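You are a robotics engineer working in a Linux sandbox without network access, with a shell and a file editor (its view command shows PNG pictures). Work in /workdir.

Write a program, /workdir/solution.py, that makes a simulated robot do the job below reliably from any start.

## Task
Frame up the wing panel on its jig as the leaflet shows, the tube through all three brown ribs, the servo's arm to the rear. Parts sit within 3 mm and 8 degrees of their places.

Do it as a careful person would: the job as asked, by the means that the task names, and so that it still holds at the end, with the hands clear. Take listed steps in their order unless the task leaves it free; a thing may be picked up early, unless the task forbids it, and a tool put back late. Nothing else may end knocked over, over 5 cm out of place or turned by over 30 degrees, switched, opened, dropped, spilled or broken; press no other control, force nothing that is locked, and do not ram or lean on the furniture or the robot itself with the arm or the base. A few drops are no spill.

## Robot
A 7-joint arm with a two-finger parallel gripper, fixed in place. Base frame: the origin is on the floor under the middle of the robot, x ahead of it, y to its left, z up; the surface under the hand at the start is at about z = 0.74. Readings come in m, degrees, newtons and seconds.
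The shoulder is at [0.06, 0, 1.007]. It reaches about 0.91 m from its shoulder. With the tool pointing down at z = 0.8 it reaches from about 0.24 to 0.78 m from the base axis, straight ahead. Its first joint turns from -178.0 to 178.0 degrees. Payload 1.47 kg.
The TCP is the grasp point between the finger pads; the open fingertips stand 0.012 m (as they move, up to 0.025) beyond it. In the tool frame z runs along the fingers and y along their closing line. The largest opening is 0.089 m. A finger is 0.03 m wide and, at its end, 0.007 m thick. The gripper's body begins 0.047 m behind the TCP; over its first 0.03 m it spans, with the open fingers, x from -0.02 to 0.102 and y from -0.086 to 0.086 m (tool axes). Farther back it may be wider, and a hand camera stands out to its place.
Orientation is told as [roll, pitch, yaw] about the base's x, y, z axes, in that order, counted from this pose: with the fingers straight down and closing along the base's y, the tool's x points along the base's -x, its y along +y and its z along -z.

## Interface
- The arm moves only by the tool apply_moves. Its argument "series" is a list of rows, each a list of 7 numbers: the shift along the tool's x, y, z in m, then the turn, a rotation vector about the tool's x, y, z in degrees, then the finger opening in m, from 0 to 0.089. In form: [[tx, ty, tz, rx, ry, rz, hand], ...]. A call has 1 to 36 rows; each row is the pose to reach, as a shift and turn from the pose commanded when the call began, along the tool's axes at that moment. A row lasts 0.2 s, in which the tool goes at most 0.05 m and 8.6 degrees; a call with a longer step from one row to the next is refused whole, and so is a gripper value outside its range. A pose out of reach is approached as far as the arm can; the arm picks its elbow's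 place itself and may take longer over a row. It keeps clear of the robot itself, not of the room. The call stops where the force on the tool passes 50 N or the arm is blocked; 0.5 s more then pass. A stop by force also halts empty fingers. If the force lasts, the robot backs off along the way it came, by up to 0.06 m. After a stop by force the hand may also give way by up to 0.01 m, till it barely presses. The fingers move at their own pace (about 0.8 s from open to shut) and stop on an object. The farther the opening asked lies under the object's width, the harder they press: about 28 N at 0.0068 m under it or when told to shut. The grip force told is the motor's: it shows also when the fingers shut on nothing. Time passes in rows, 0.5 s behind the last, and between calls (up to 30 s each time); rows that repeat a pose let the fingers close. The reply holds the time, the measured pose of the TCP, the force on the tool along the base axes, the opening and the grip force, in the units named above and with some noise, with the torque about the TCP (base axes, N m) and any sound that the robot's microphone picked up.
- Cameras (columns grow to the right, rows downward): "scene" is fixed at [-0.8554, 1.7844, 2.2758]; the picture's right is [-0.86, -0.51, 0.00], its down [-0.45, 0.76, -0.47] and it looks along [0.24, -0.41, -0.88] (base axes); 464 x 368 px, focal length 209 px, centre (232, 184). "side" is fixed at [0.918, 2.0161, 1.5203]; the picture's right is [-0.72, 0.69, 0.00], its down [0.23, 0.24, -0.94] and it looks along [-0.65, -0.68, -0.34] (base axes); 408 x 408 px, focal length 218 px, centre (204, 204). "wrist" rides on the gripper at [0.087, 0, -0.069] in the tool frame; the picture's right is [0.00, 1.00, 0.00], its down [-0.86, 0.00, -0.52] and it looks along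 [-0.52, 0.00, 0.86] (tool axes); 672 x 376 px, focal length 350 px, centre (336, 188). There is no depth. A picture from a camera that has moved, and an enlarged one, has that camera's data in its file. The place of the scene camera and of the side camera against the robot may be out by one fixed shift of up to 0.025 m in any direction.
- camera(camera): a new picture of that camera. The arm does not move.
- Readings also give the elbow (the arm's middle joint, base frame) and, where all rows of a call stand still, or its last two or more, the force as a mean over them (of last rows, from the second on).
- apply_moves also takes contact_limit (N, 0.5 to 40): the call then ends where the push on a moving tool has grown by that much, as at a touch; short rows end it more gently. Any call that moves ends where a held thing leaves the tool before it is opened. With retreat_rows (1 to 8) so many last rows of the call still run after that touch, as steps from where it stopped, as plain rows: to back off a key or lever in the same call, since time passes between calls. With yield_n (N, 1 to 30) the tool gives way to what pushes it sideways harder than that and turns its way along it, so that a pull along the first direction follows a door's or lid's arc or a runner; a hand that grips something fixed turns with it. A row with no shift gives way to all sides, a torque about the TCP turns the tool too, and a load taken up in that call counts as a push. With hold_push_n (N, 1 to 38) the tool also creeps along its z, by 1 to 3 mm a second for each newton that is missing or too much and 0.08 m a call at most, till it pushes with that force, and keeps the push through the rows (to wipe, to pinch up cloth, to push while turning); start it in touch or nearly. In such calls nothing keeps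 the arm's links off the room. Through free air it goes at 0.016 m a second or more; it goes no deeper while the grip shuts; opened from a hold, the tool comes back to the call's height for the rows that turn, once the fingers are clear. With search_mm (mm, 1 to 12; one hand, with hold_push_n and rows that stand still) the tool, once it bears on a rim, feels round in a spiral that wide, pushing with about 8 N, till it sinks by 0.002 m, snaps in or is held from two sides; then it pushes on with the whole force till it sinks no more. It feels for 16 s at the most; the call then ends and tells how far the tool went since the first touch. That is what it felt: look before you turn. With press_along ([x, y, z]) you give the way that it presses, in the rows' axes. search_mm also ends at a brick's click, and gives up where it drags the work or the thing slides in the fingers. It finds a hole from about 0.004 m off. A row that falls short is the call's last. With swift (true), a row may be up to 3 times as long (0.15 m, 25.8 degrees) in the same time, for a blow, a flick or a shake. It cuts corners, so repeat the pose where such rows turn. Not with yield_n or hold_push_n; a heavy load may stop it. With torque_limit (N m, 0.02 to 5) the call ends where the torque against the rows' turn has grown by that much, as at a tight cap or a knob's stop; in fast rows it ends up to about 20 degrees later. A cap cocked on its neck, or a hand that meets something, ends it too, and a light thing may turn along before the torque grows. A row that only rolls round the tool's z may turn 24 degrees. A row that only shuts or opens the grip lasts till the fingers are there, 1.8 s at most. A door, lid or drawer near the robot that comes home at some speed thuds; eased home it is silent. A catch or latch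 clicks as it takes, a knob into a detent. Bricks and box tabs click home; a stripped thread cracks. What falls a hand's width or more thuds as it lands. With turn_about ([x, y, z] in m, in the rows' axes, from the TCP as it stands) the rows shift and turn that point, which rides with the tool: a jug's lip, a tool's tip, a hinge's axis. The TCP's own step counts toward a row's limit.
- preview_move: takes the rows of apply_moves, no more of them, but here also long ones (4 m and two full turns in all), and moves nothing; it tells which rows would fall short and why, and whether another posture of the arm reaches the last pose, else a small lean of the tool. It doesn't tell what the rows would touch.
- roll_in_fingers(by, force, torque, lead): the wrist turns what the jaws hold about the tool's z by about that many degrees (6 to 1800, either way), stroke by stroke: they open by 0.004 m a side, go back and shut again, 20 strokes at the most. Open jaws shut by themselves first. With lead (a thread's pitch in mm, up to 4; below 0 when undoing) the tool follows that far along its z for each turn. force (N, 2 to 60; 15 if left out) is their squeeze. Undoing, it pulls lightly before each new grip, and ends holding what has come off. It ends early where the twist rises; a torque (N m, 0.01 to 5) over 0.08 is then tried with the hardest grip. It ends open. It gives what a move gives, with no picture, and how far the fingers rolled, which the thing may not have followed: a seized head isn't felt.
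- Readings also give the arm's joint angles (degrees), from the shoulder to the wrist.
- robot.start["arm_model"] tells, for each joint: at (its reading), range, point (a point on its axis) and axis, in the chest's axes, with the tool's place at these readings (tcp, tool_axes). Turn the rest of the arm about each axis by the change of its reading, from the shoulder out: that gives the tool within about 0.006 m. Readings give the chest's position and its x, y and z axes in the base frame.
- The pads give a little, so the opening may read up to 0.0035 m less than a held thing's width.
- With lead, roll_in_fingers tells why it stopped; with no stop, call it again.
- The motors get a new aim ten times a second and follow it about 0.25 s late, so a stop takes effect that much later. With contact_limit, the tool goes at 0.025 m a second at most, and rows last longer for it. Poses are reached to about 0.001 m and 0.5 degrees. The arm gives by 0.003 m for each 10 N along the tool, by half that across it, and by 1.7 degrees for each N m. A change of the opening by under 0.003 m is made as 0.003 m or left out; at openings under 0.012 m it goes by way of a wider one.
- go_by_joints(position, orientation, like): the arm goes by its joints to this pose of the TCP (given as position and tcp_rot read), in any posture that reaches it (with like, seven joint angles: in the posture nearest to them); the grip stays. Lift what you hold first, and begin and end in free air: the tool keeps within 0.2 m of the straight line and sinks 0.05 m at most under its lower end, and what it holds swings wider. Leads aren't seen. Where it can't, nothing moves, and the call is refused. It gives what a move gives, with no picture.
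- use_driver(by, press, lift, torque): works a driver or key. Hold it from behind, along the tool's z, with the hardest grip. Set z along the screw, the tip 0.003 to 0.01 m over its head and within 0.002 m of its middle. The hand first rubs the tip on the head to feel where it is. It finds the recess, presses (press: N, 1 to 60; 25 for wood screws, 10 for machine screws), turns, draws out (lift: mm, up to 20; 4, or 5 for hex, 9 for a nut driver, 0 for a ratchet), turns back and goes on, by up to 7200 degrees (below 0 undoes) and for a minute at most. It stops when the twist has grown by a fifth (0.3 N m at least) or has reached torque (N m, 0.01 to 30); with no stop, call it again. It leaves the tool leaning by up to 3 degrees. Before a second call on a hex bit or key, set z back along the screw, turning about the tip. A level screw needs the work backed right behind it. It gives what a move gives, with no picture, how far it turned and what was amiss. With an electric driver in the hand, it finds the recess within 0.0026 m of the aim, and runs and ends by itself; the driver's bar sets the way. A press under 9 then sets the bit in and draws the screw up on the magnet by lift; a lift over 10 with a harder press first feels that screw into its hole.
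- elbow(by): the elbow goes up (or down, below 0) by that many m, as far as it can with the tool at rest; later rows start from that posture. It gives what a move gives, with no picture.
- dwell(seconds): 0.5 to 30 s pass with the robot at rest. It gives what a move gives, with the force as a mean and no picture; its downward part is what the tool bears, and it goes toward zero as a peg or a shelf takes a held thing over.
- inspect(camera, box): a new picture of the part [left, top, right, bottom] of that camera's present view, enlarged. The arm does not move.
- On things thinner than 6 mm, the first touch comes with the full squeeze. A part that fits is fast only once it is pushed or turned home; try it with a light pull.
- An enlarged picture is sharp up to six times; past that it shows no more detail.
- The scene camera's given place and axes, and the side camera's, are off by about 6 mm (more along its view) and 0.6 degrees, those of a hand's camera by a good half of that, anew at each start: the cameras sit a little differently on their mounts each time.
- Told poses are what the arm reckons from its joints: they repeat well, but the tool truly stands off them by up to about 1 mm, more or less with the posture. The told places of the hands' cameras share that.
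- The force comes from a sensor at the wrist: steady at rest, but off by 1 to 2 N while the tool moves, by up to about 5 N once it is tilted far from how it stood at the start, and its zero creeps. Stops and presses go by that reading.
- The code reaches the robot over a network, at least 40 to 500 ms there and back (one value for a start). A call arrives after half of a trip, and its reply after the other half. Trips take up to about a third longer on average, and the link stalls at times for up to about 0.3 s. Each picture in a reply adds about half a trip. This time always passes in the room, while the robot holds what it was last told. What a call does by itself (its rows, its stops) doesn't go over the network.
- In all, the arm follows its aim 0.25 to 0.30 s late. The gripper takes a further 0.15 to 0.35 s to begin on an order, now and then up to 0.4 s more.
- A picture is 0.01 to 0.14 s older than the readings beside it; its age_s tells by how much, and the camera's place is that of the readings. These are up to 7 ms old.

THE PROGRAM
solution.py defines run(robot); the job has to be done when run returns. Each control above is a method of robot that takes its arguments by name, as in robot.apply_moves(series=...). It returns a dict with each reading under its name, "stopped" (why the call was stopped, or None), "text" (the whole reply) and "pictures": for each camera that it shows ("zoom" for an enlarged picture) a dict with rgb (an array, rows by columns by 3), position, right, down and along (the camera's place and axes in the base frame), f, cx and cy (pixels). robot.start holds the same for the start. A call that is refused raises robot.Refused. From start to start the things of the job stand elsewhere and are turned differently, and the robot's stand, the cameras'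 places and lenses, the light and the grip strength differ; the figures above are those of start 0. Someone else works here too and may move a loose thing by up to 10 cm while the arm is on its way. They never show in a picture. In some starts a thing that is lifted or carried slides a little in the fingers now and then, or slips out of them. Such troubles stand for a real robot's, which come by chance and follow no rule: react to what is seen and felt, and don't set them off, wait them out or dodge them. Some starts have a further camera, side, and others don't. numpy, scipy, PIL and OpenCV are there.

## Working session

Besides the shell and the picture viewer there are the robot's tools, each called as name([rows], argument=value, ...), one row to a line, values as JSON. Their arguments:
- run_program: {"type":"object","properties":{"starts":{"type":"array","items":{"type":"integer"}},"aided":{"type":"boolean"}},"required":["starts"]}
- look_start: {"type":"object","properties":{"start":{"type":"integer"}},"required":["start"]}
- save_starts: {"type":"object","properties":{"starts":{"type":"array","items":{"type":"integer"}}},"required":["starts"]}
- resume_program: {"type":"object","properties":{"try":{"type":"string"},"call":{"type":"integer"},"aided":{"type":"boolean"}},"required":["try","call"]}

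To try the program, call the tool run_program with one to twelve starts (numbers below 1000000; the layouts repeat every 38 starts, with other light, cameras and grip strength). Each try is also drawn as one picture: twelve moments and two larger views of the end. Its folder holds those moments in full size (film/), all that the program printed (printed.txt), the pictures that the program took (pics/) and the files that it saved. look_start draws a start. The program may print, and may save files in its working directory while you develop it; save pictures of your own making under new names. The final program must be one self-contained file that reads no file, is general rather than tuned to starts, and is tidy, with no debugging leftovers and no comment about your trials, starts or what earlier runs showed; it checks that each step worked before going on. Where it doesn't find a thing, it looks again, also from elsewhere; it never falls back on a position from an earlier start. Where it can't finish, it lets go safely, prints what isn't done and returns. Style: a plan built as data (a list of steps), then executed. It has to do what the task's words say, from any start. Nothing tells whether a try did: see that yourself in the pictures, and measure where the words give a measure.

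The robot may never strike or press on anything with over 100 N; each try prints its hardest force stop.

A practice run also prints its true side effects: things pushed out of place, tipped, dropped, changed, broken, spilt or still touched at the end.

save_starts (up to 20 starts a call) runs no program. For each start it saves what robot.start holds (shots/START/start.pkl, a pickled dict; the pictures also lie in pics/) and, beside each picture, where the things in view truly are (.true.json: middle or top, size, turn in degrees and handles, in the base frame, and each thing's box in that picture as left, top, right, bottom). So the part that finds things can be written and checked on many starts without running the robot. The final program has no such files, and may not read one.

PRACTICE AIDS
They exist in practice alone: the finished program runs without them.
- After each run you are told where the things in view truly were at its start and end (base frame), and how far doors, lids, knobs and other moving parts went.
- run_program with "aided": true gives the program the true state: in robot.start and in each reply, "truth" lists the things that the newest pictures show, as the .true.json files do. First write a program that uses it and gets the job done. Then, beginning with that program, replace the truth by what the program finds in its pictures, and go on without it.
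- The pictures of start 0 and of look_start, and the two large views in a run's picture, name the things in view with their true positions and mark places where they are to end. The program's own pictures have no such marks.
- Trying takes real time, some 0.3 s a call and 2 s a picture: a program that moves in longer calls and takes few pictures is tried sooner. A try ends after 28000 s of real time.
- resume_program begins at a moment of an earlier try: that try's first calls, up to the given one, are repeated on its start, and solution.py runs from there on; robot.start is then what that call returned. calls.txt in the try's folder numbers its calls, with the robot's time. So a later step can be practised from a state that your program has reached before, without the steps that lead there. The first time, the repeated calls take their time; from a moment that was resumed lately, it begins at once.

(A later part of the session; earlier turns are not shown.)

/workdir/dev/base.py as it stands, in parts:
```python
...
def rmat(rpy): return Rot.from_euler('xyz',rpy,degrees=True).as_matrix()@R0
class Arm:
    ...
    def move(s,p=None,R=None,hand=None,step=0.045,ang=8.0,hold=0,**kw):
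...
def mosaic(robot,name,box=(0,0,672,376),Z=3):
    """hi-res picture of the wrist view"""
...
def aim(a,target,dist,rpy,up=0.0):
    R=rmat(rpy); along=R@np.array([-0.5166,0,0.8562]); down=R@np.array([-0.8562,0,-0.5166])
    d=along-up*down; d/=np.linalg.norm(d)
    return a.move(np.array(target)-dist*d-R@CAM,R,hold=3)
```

View /workdir/dev/leaf.png

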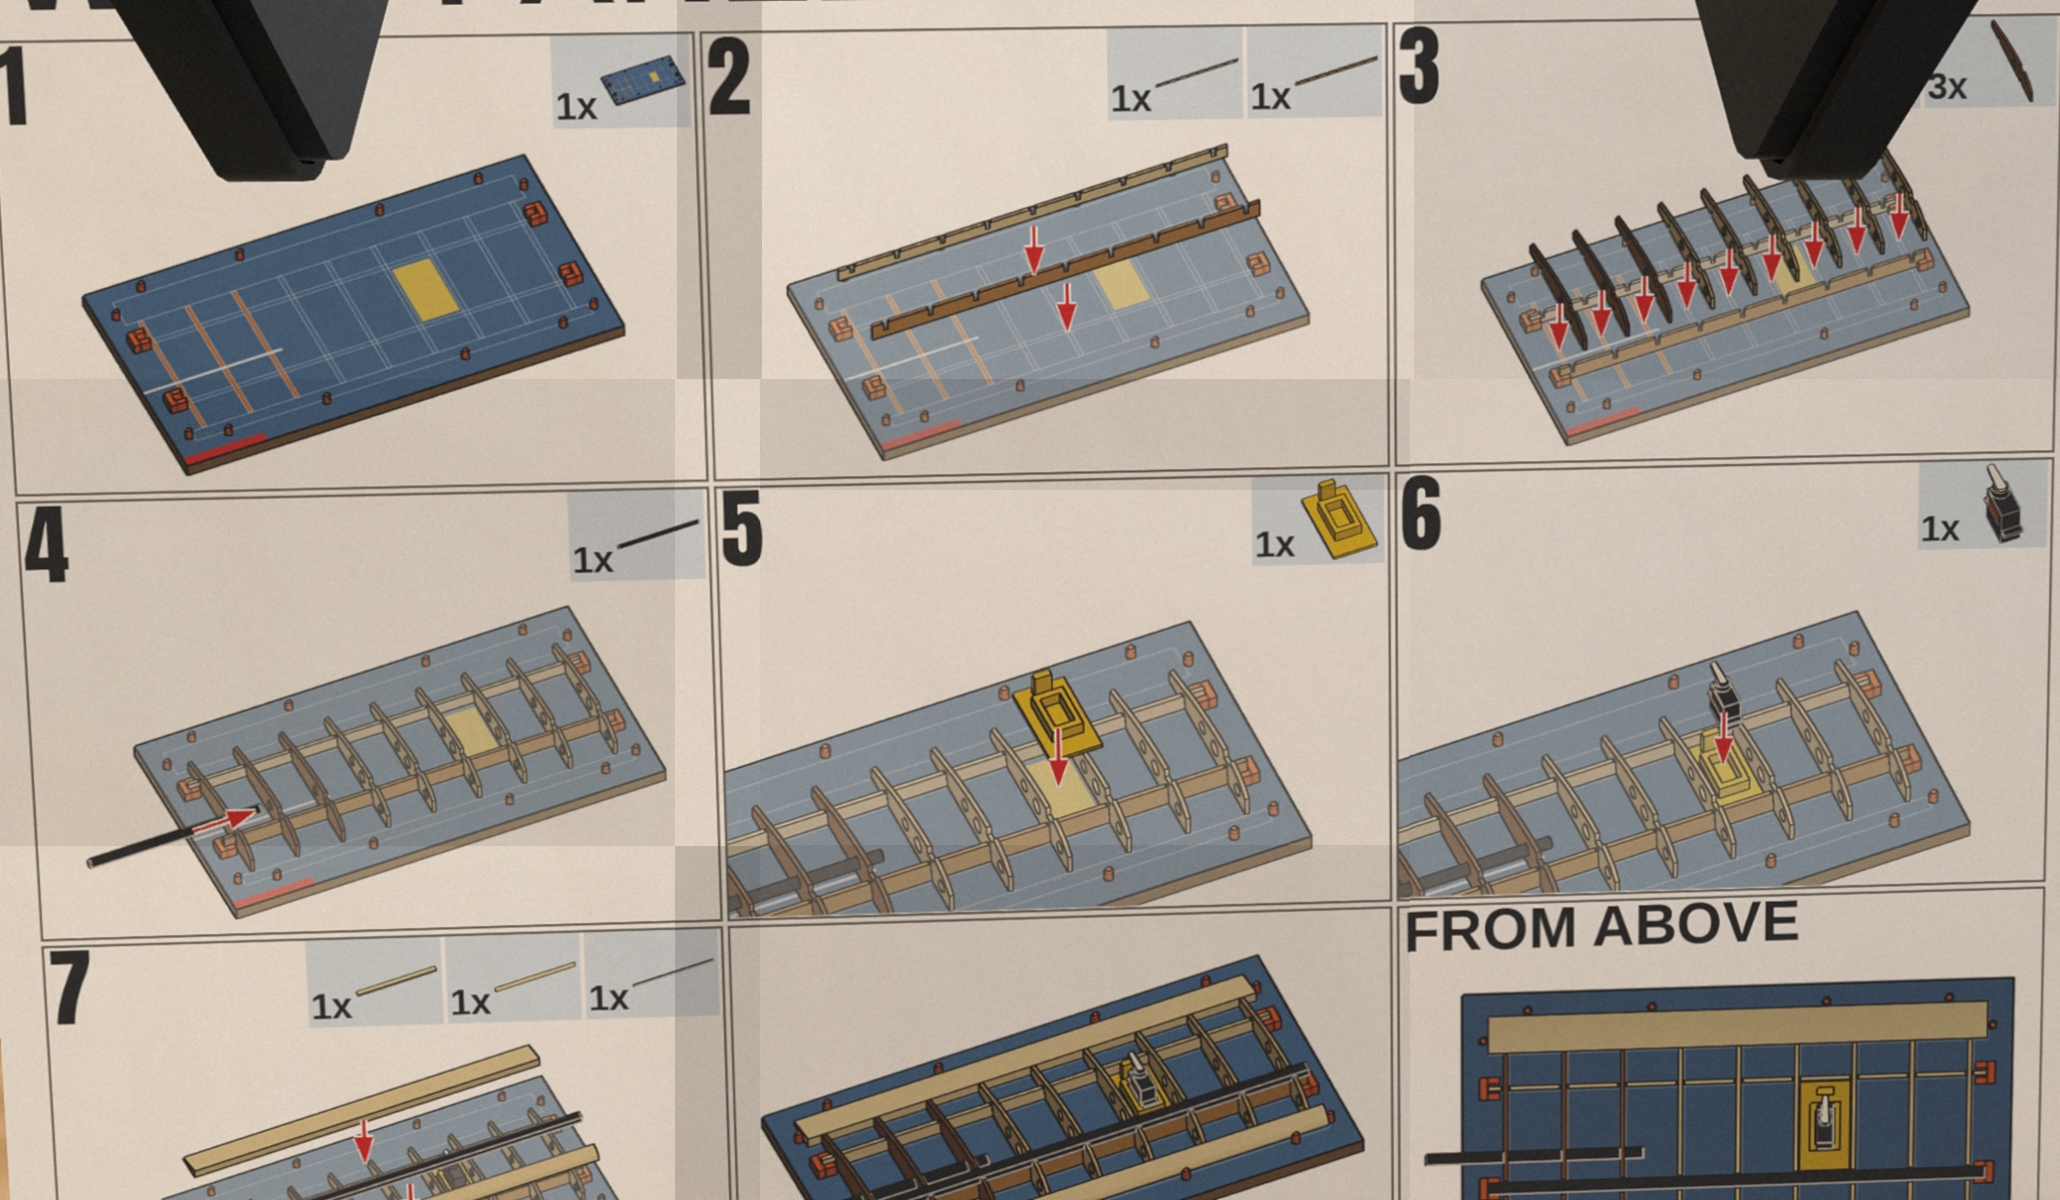

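View /workdir/runs/006_start0/jig.png

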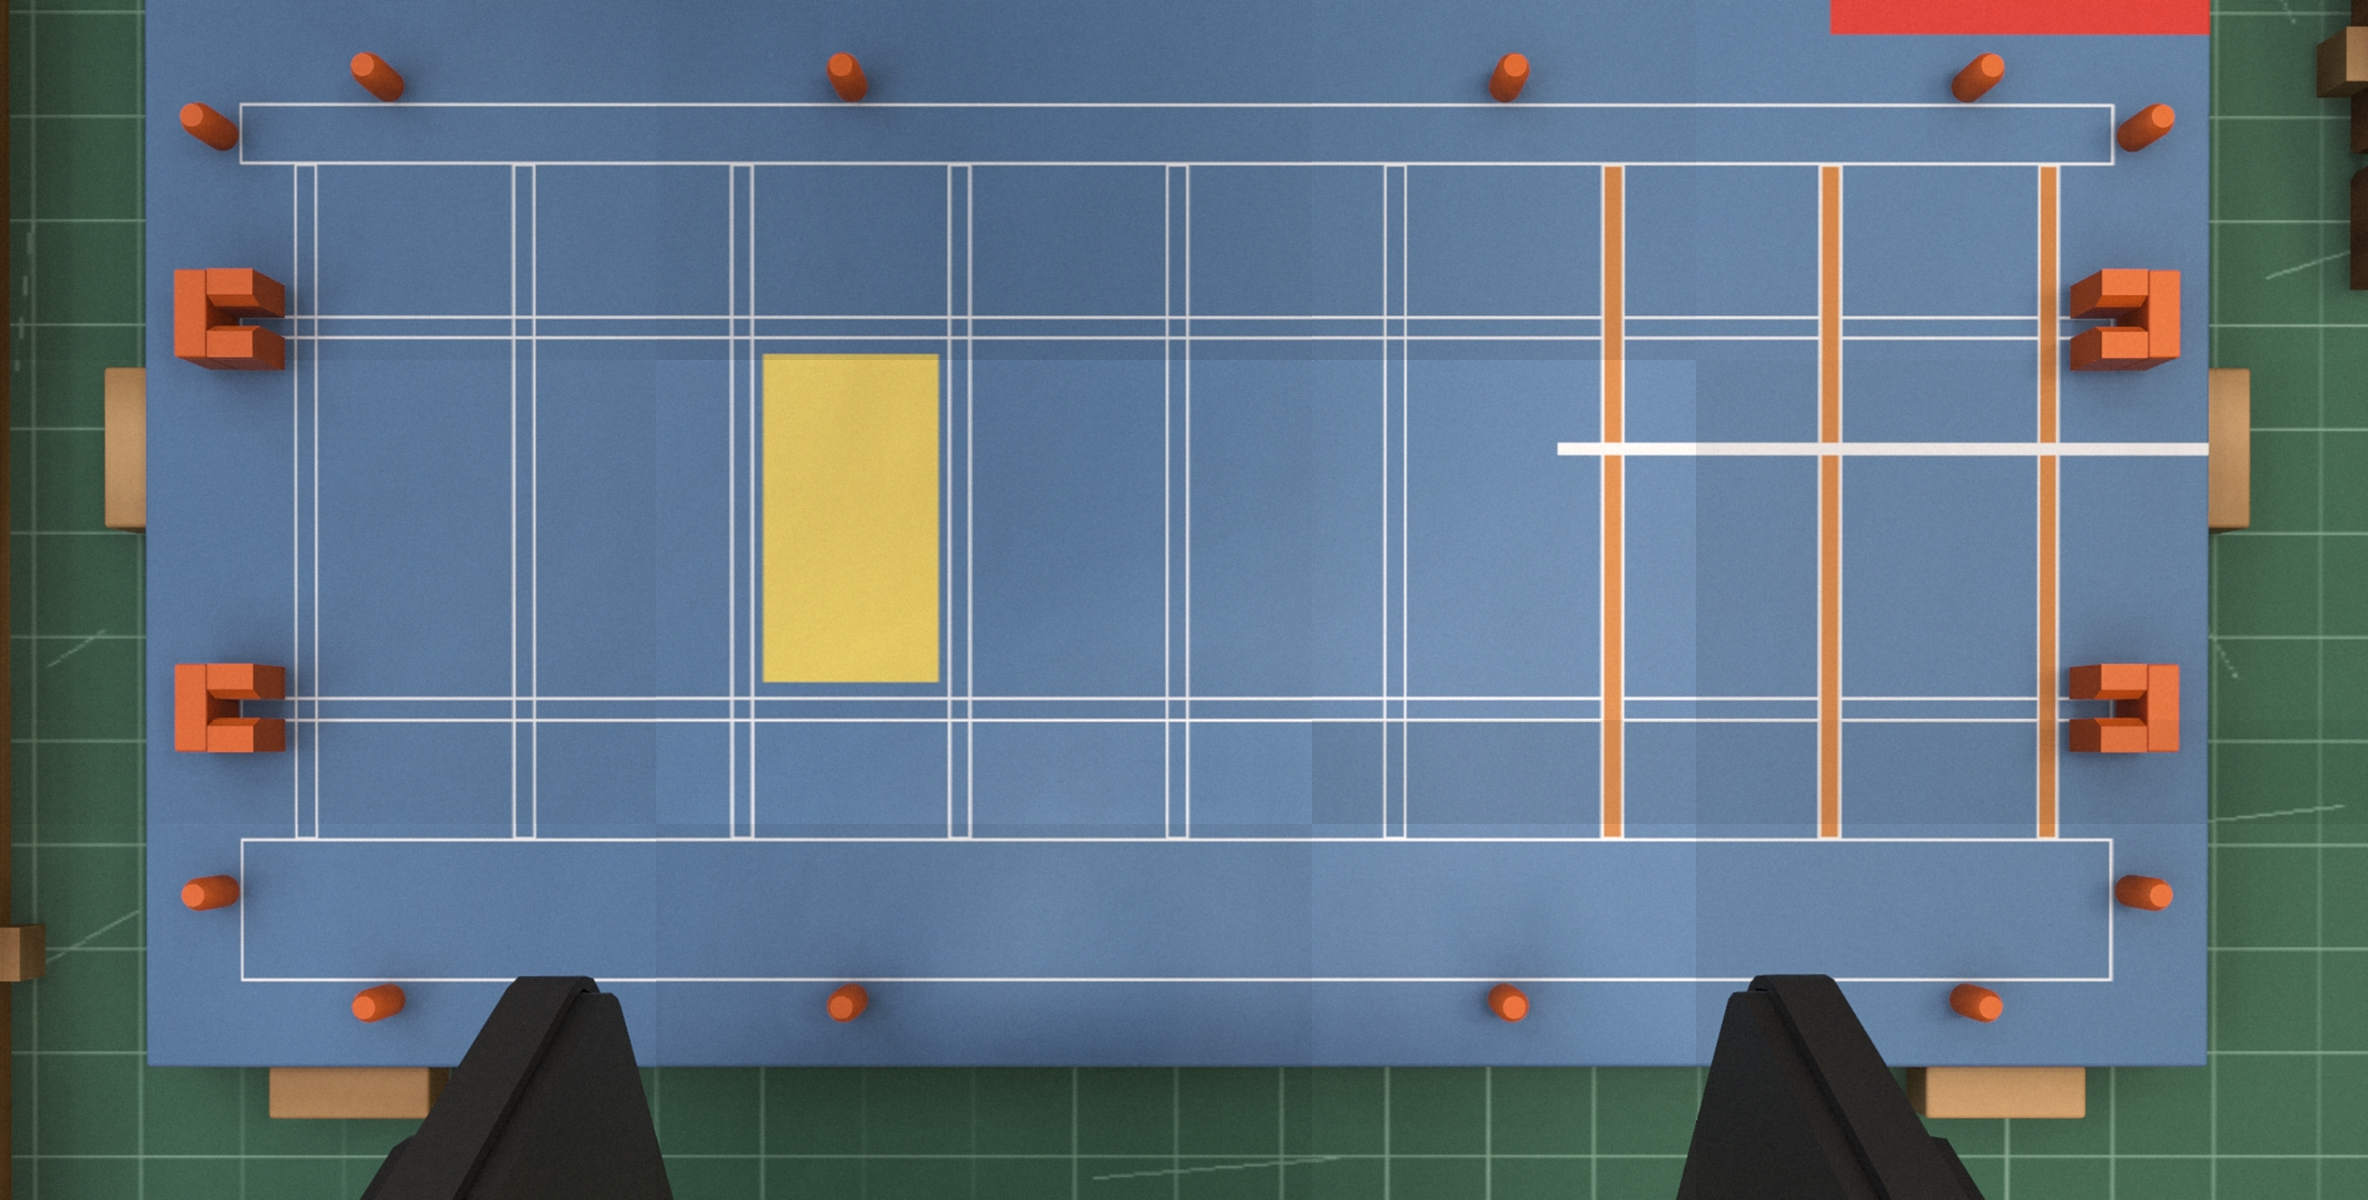

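View /workdir/runs/006_start0/ribs.png

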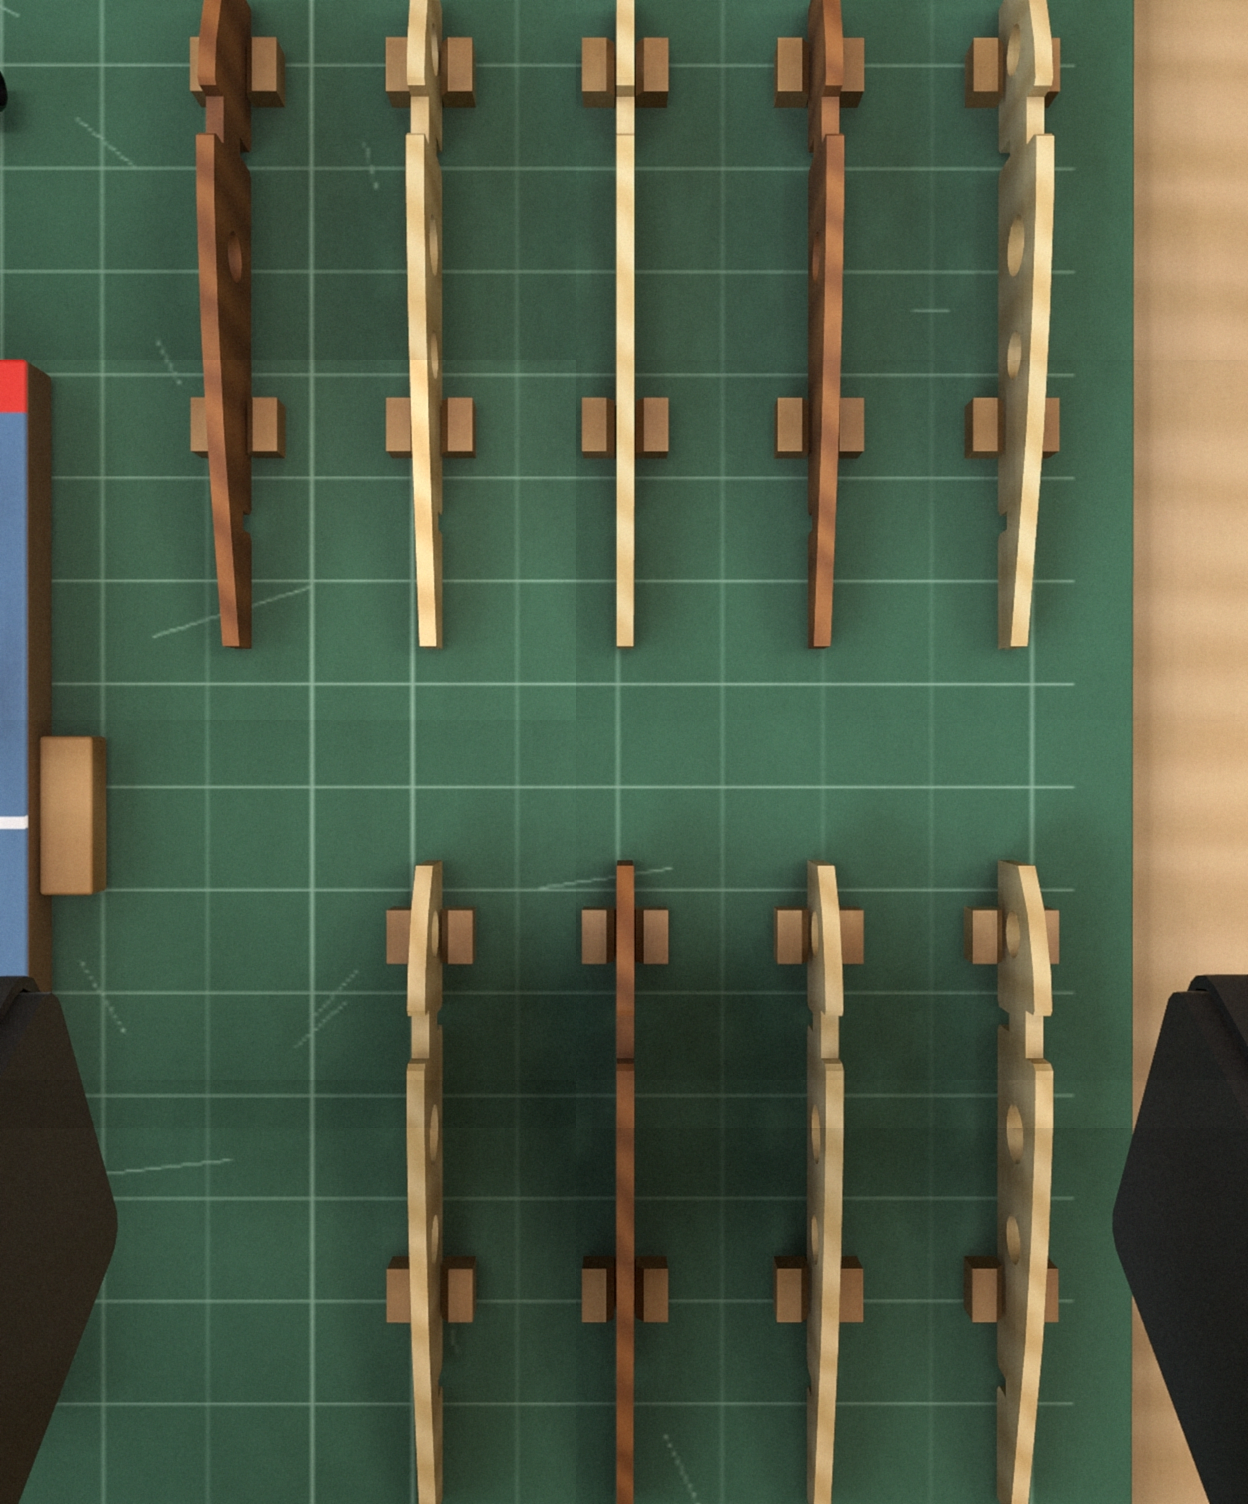

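```bash
cd /workdir; cat dev/base.py > solution.py; cat >> solution.py <<'E'
def run(robot):
    a=Arm(robot)
    aim(a,[0.755,-0.04,0.79],0.33,[0,-12,0],0.2)
    mosaic(robot,'leaf',(110,50,562,190),5)
    aim(a,[0.5,-0.39,0.756],0.24,[0,0,0],0.0)
    a.move(R=rmat([0,0,-90]))
    aim(a,[0.5,-0.39,0.756],0.24,[0,31,-90],0.2)
    mosaic(robot,'strips',(60,0,612,260),4)
    aim(a,[0.5,-0.35,0.756],0.26,[0,-20,-90],0.2)
    mosaic(robot,'strips2',(80,60,592,180),4)
    a.move(a.p+[0,0,0.1],R=rmat([0,0,0]))
    aim(a,[0.36,-0.1,0.756],0.28,[0,15,0],0.25)
    r=mosaic(robot,'front',(40,0,632,188),4)
    print(a.last['text'])
    aim(a,[0.41,0.137,0.76],0.25,[0,0,90],0.0)
    aim(a,[0.41,0.137,0.76],0.22,[0,-25,90],0.15)
    mosaic(robot,'ribside',(200,70,620,180),5)
E
```

```text
(no output)
```

run_program(starts=[0])

```text
start 0: the program ran to its end; ended at 29 s after 57 calls; force stops 0; side effects: none; picture: runs/007_start0/film.png
truly, at the start (base frame, m): tall slotted spar middle [0.5, -0.316, 0.757], turned 0.0 degrees; root rib middle [0.411, 0.248, 0.761], turned -90.0 degrees; root rib middle [0.576, 0.211, 0.761], turned -90.0 degrees; root rib middle [0.411, 0.137, 0.761], turned -90.0 degrees; wing rib middle [0.411, 0.285, 0.761], turned -90.0 degrees; wing rib middle [0.411, 0.211, 0.761], turned -90.0 degrees; wing rib middle [0.411, 0.174, 0.761], turned -90.0 degrees; wing rib middle [0.576, 0.285, 0.761], turned -90.0 degrees; wing rib middle [0.576, 0.248, 0.761], turned -90.0 degrees; wing rib middle [0.576, 0.174, 0.761], turned -90.0 degrees; carbon joiner tube middle [0.37, 0.02, 0.761], turned -90.0 degrees; carbon top spar middle [0.5, -0.384, 0.762], turned 0.0 degrees; leading edge strip middle [0.5, -0.418,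 0.766], turned 0.0 degrees; trailing edge strip middle [0.5, -0.464, 0.763], turned 0.0 degrees; sunscreen middle [0.365, 0.535, 0.781], turned -100.0 degrees; wing jig middle [0.52, -0.09, 0.759], turned -90.0 degrees
truly, at the end (base frame, m): tall slotted spar middle [0.5, -0.316, 0.757], turned 0.0 degrees; root rib middle [0.411, 0.248, 0.761], turned -90.0 degrees; root rib middle [0.576, 0.211, 0.761], turned -90.0 degrees; root rib middle [0.411, 0.137, 0.761], turned -90.0 degrees; wing rib middle [0.411, 0.285, 0.761], turned -90.0 degrees; wing rib middle [0.411, 0.211, 0.761], turned -90.0 degrees; wing rib middle [0.411, 0.174, 0.761], turned -90.0 degrees; wing rib middle [0.576, 0.285, 0.761], turned -90.0 degrees; wing rib middle [0.576, 0.248, 0.761], turned -90.0 degrees; wing rib middle [0.576, 0.174, 0.761], turned -90.0 degrees; carbon joiner tube middle [0.37, 0.02, 0.761], turned -90.0 degrees; carbon top spar middle [0.5, -0.384, 0.762], turned 0.0 degrees; leading edge strip middle [0.5, -0.418, 0.766], turned 0.0 degrees; trailing edge strip middle [0.5, -0.464, 0.763], turned 0.0 degrees; wing jig middle [0.52, -0.09, 0.759], turned -90.0 degrees; green kit board middle [0.5, -0.09, 0.751], turned -90.0 degrees
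time: 23.4
position: [0.441, -0.0391, 0.9412]
tcp_rot: [-3.5, 13.2, -1.1]
contact_force: [0.1, -0.3, 0.5]
mean force: [-0.08, 0.19, 0.35]
moment: [0.04, -0.01, -0.01]
grip_width: 0.0888
gripper_force: 0.1
joint angles: [-73.6, 85.7, 116.2, 117.1, -64.4, 122.0, -127.6]
elbow: [0.187, -0.2649, 1.052]
joints allow a turn about the tool's z of: [350.0, -50.0]
chest position: [-0.0, 0.0, 1.0071]
chest axes: [[1.0, 0.0, 0.0], [0.0, 1.0, 0.0], [0.0, 0.0, 1.0]]
```

```bash
cd /workdir; python3 -c "
import cv2
cv2.imwrite('dev/leaf.png',cv2.imread('runs/007_start0/leaf.png')[::-1,::-1])"; cat runs/007_start0/calls.txt | grep -v inspect
```

```text
1 3.7 s apply_moves
10 7.8 s apply_moves
11 11.6 s apply_moves
12 13.1 s apply_moves
25 17.4 s apply_moves
34 21.2 s apply_moves
35 23.4 s apply_moves
48 27.2 s apply_moves
49 28.1 s apply_moves
```

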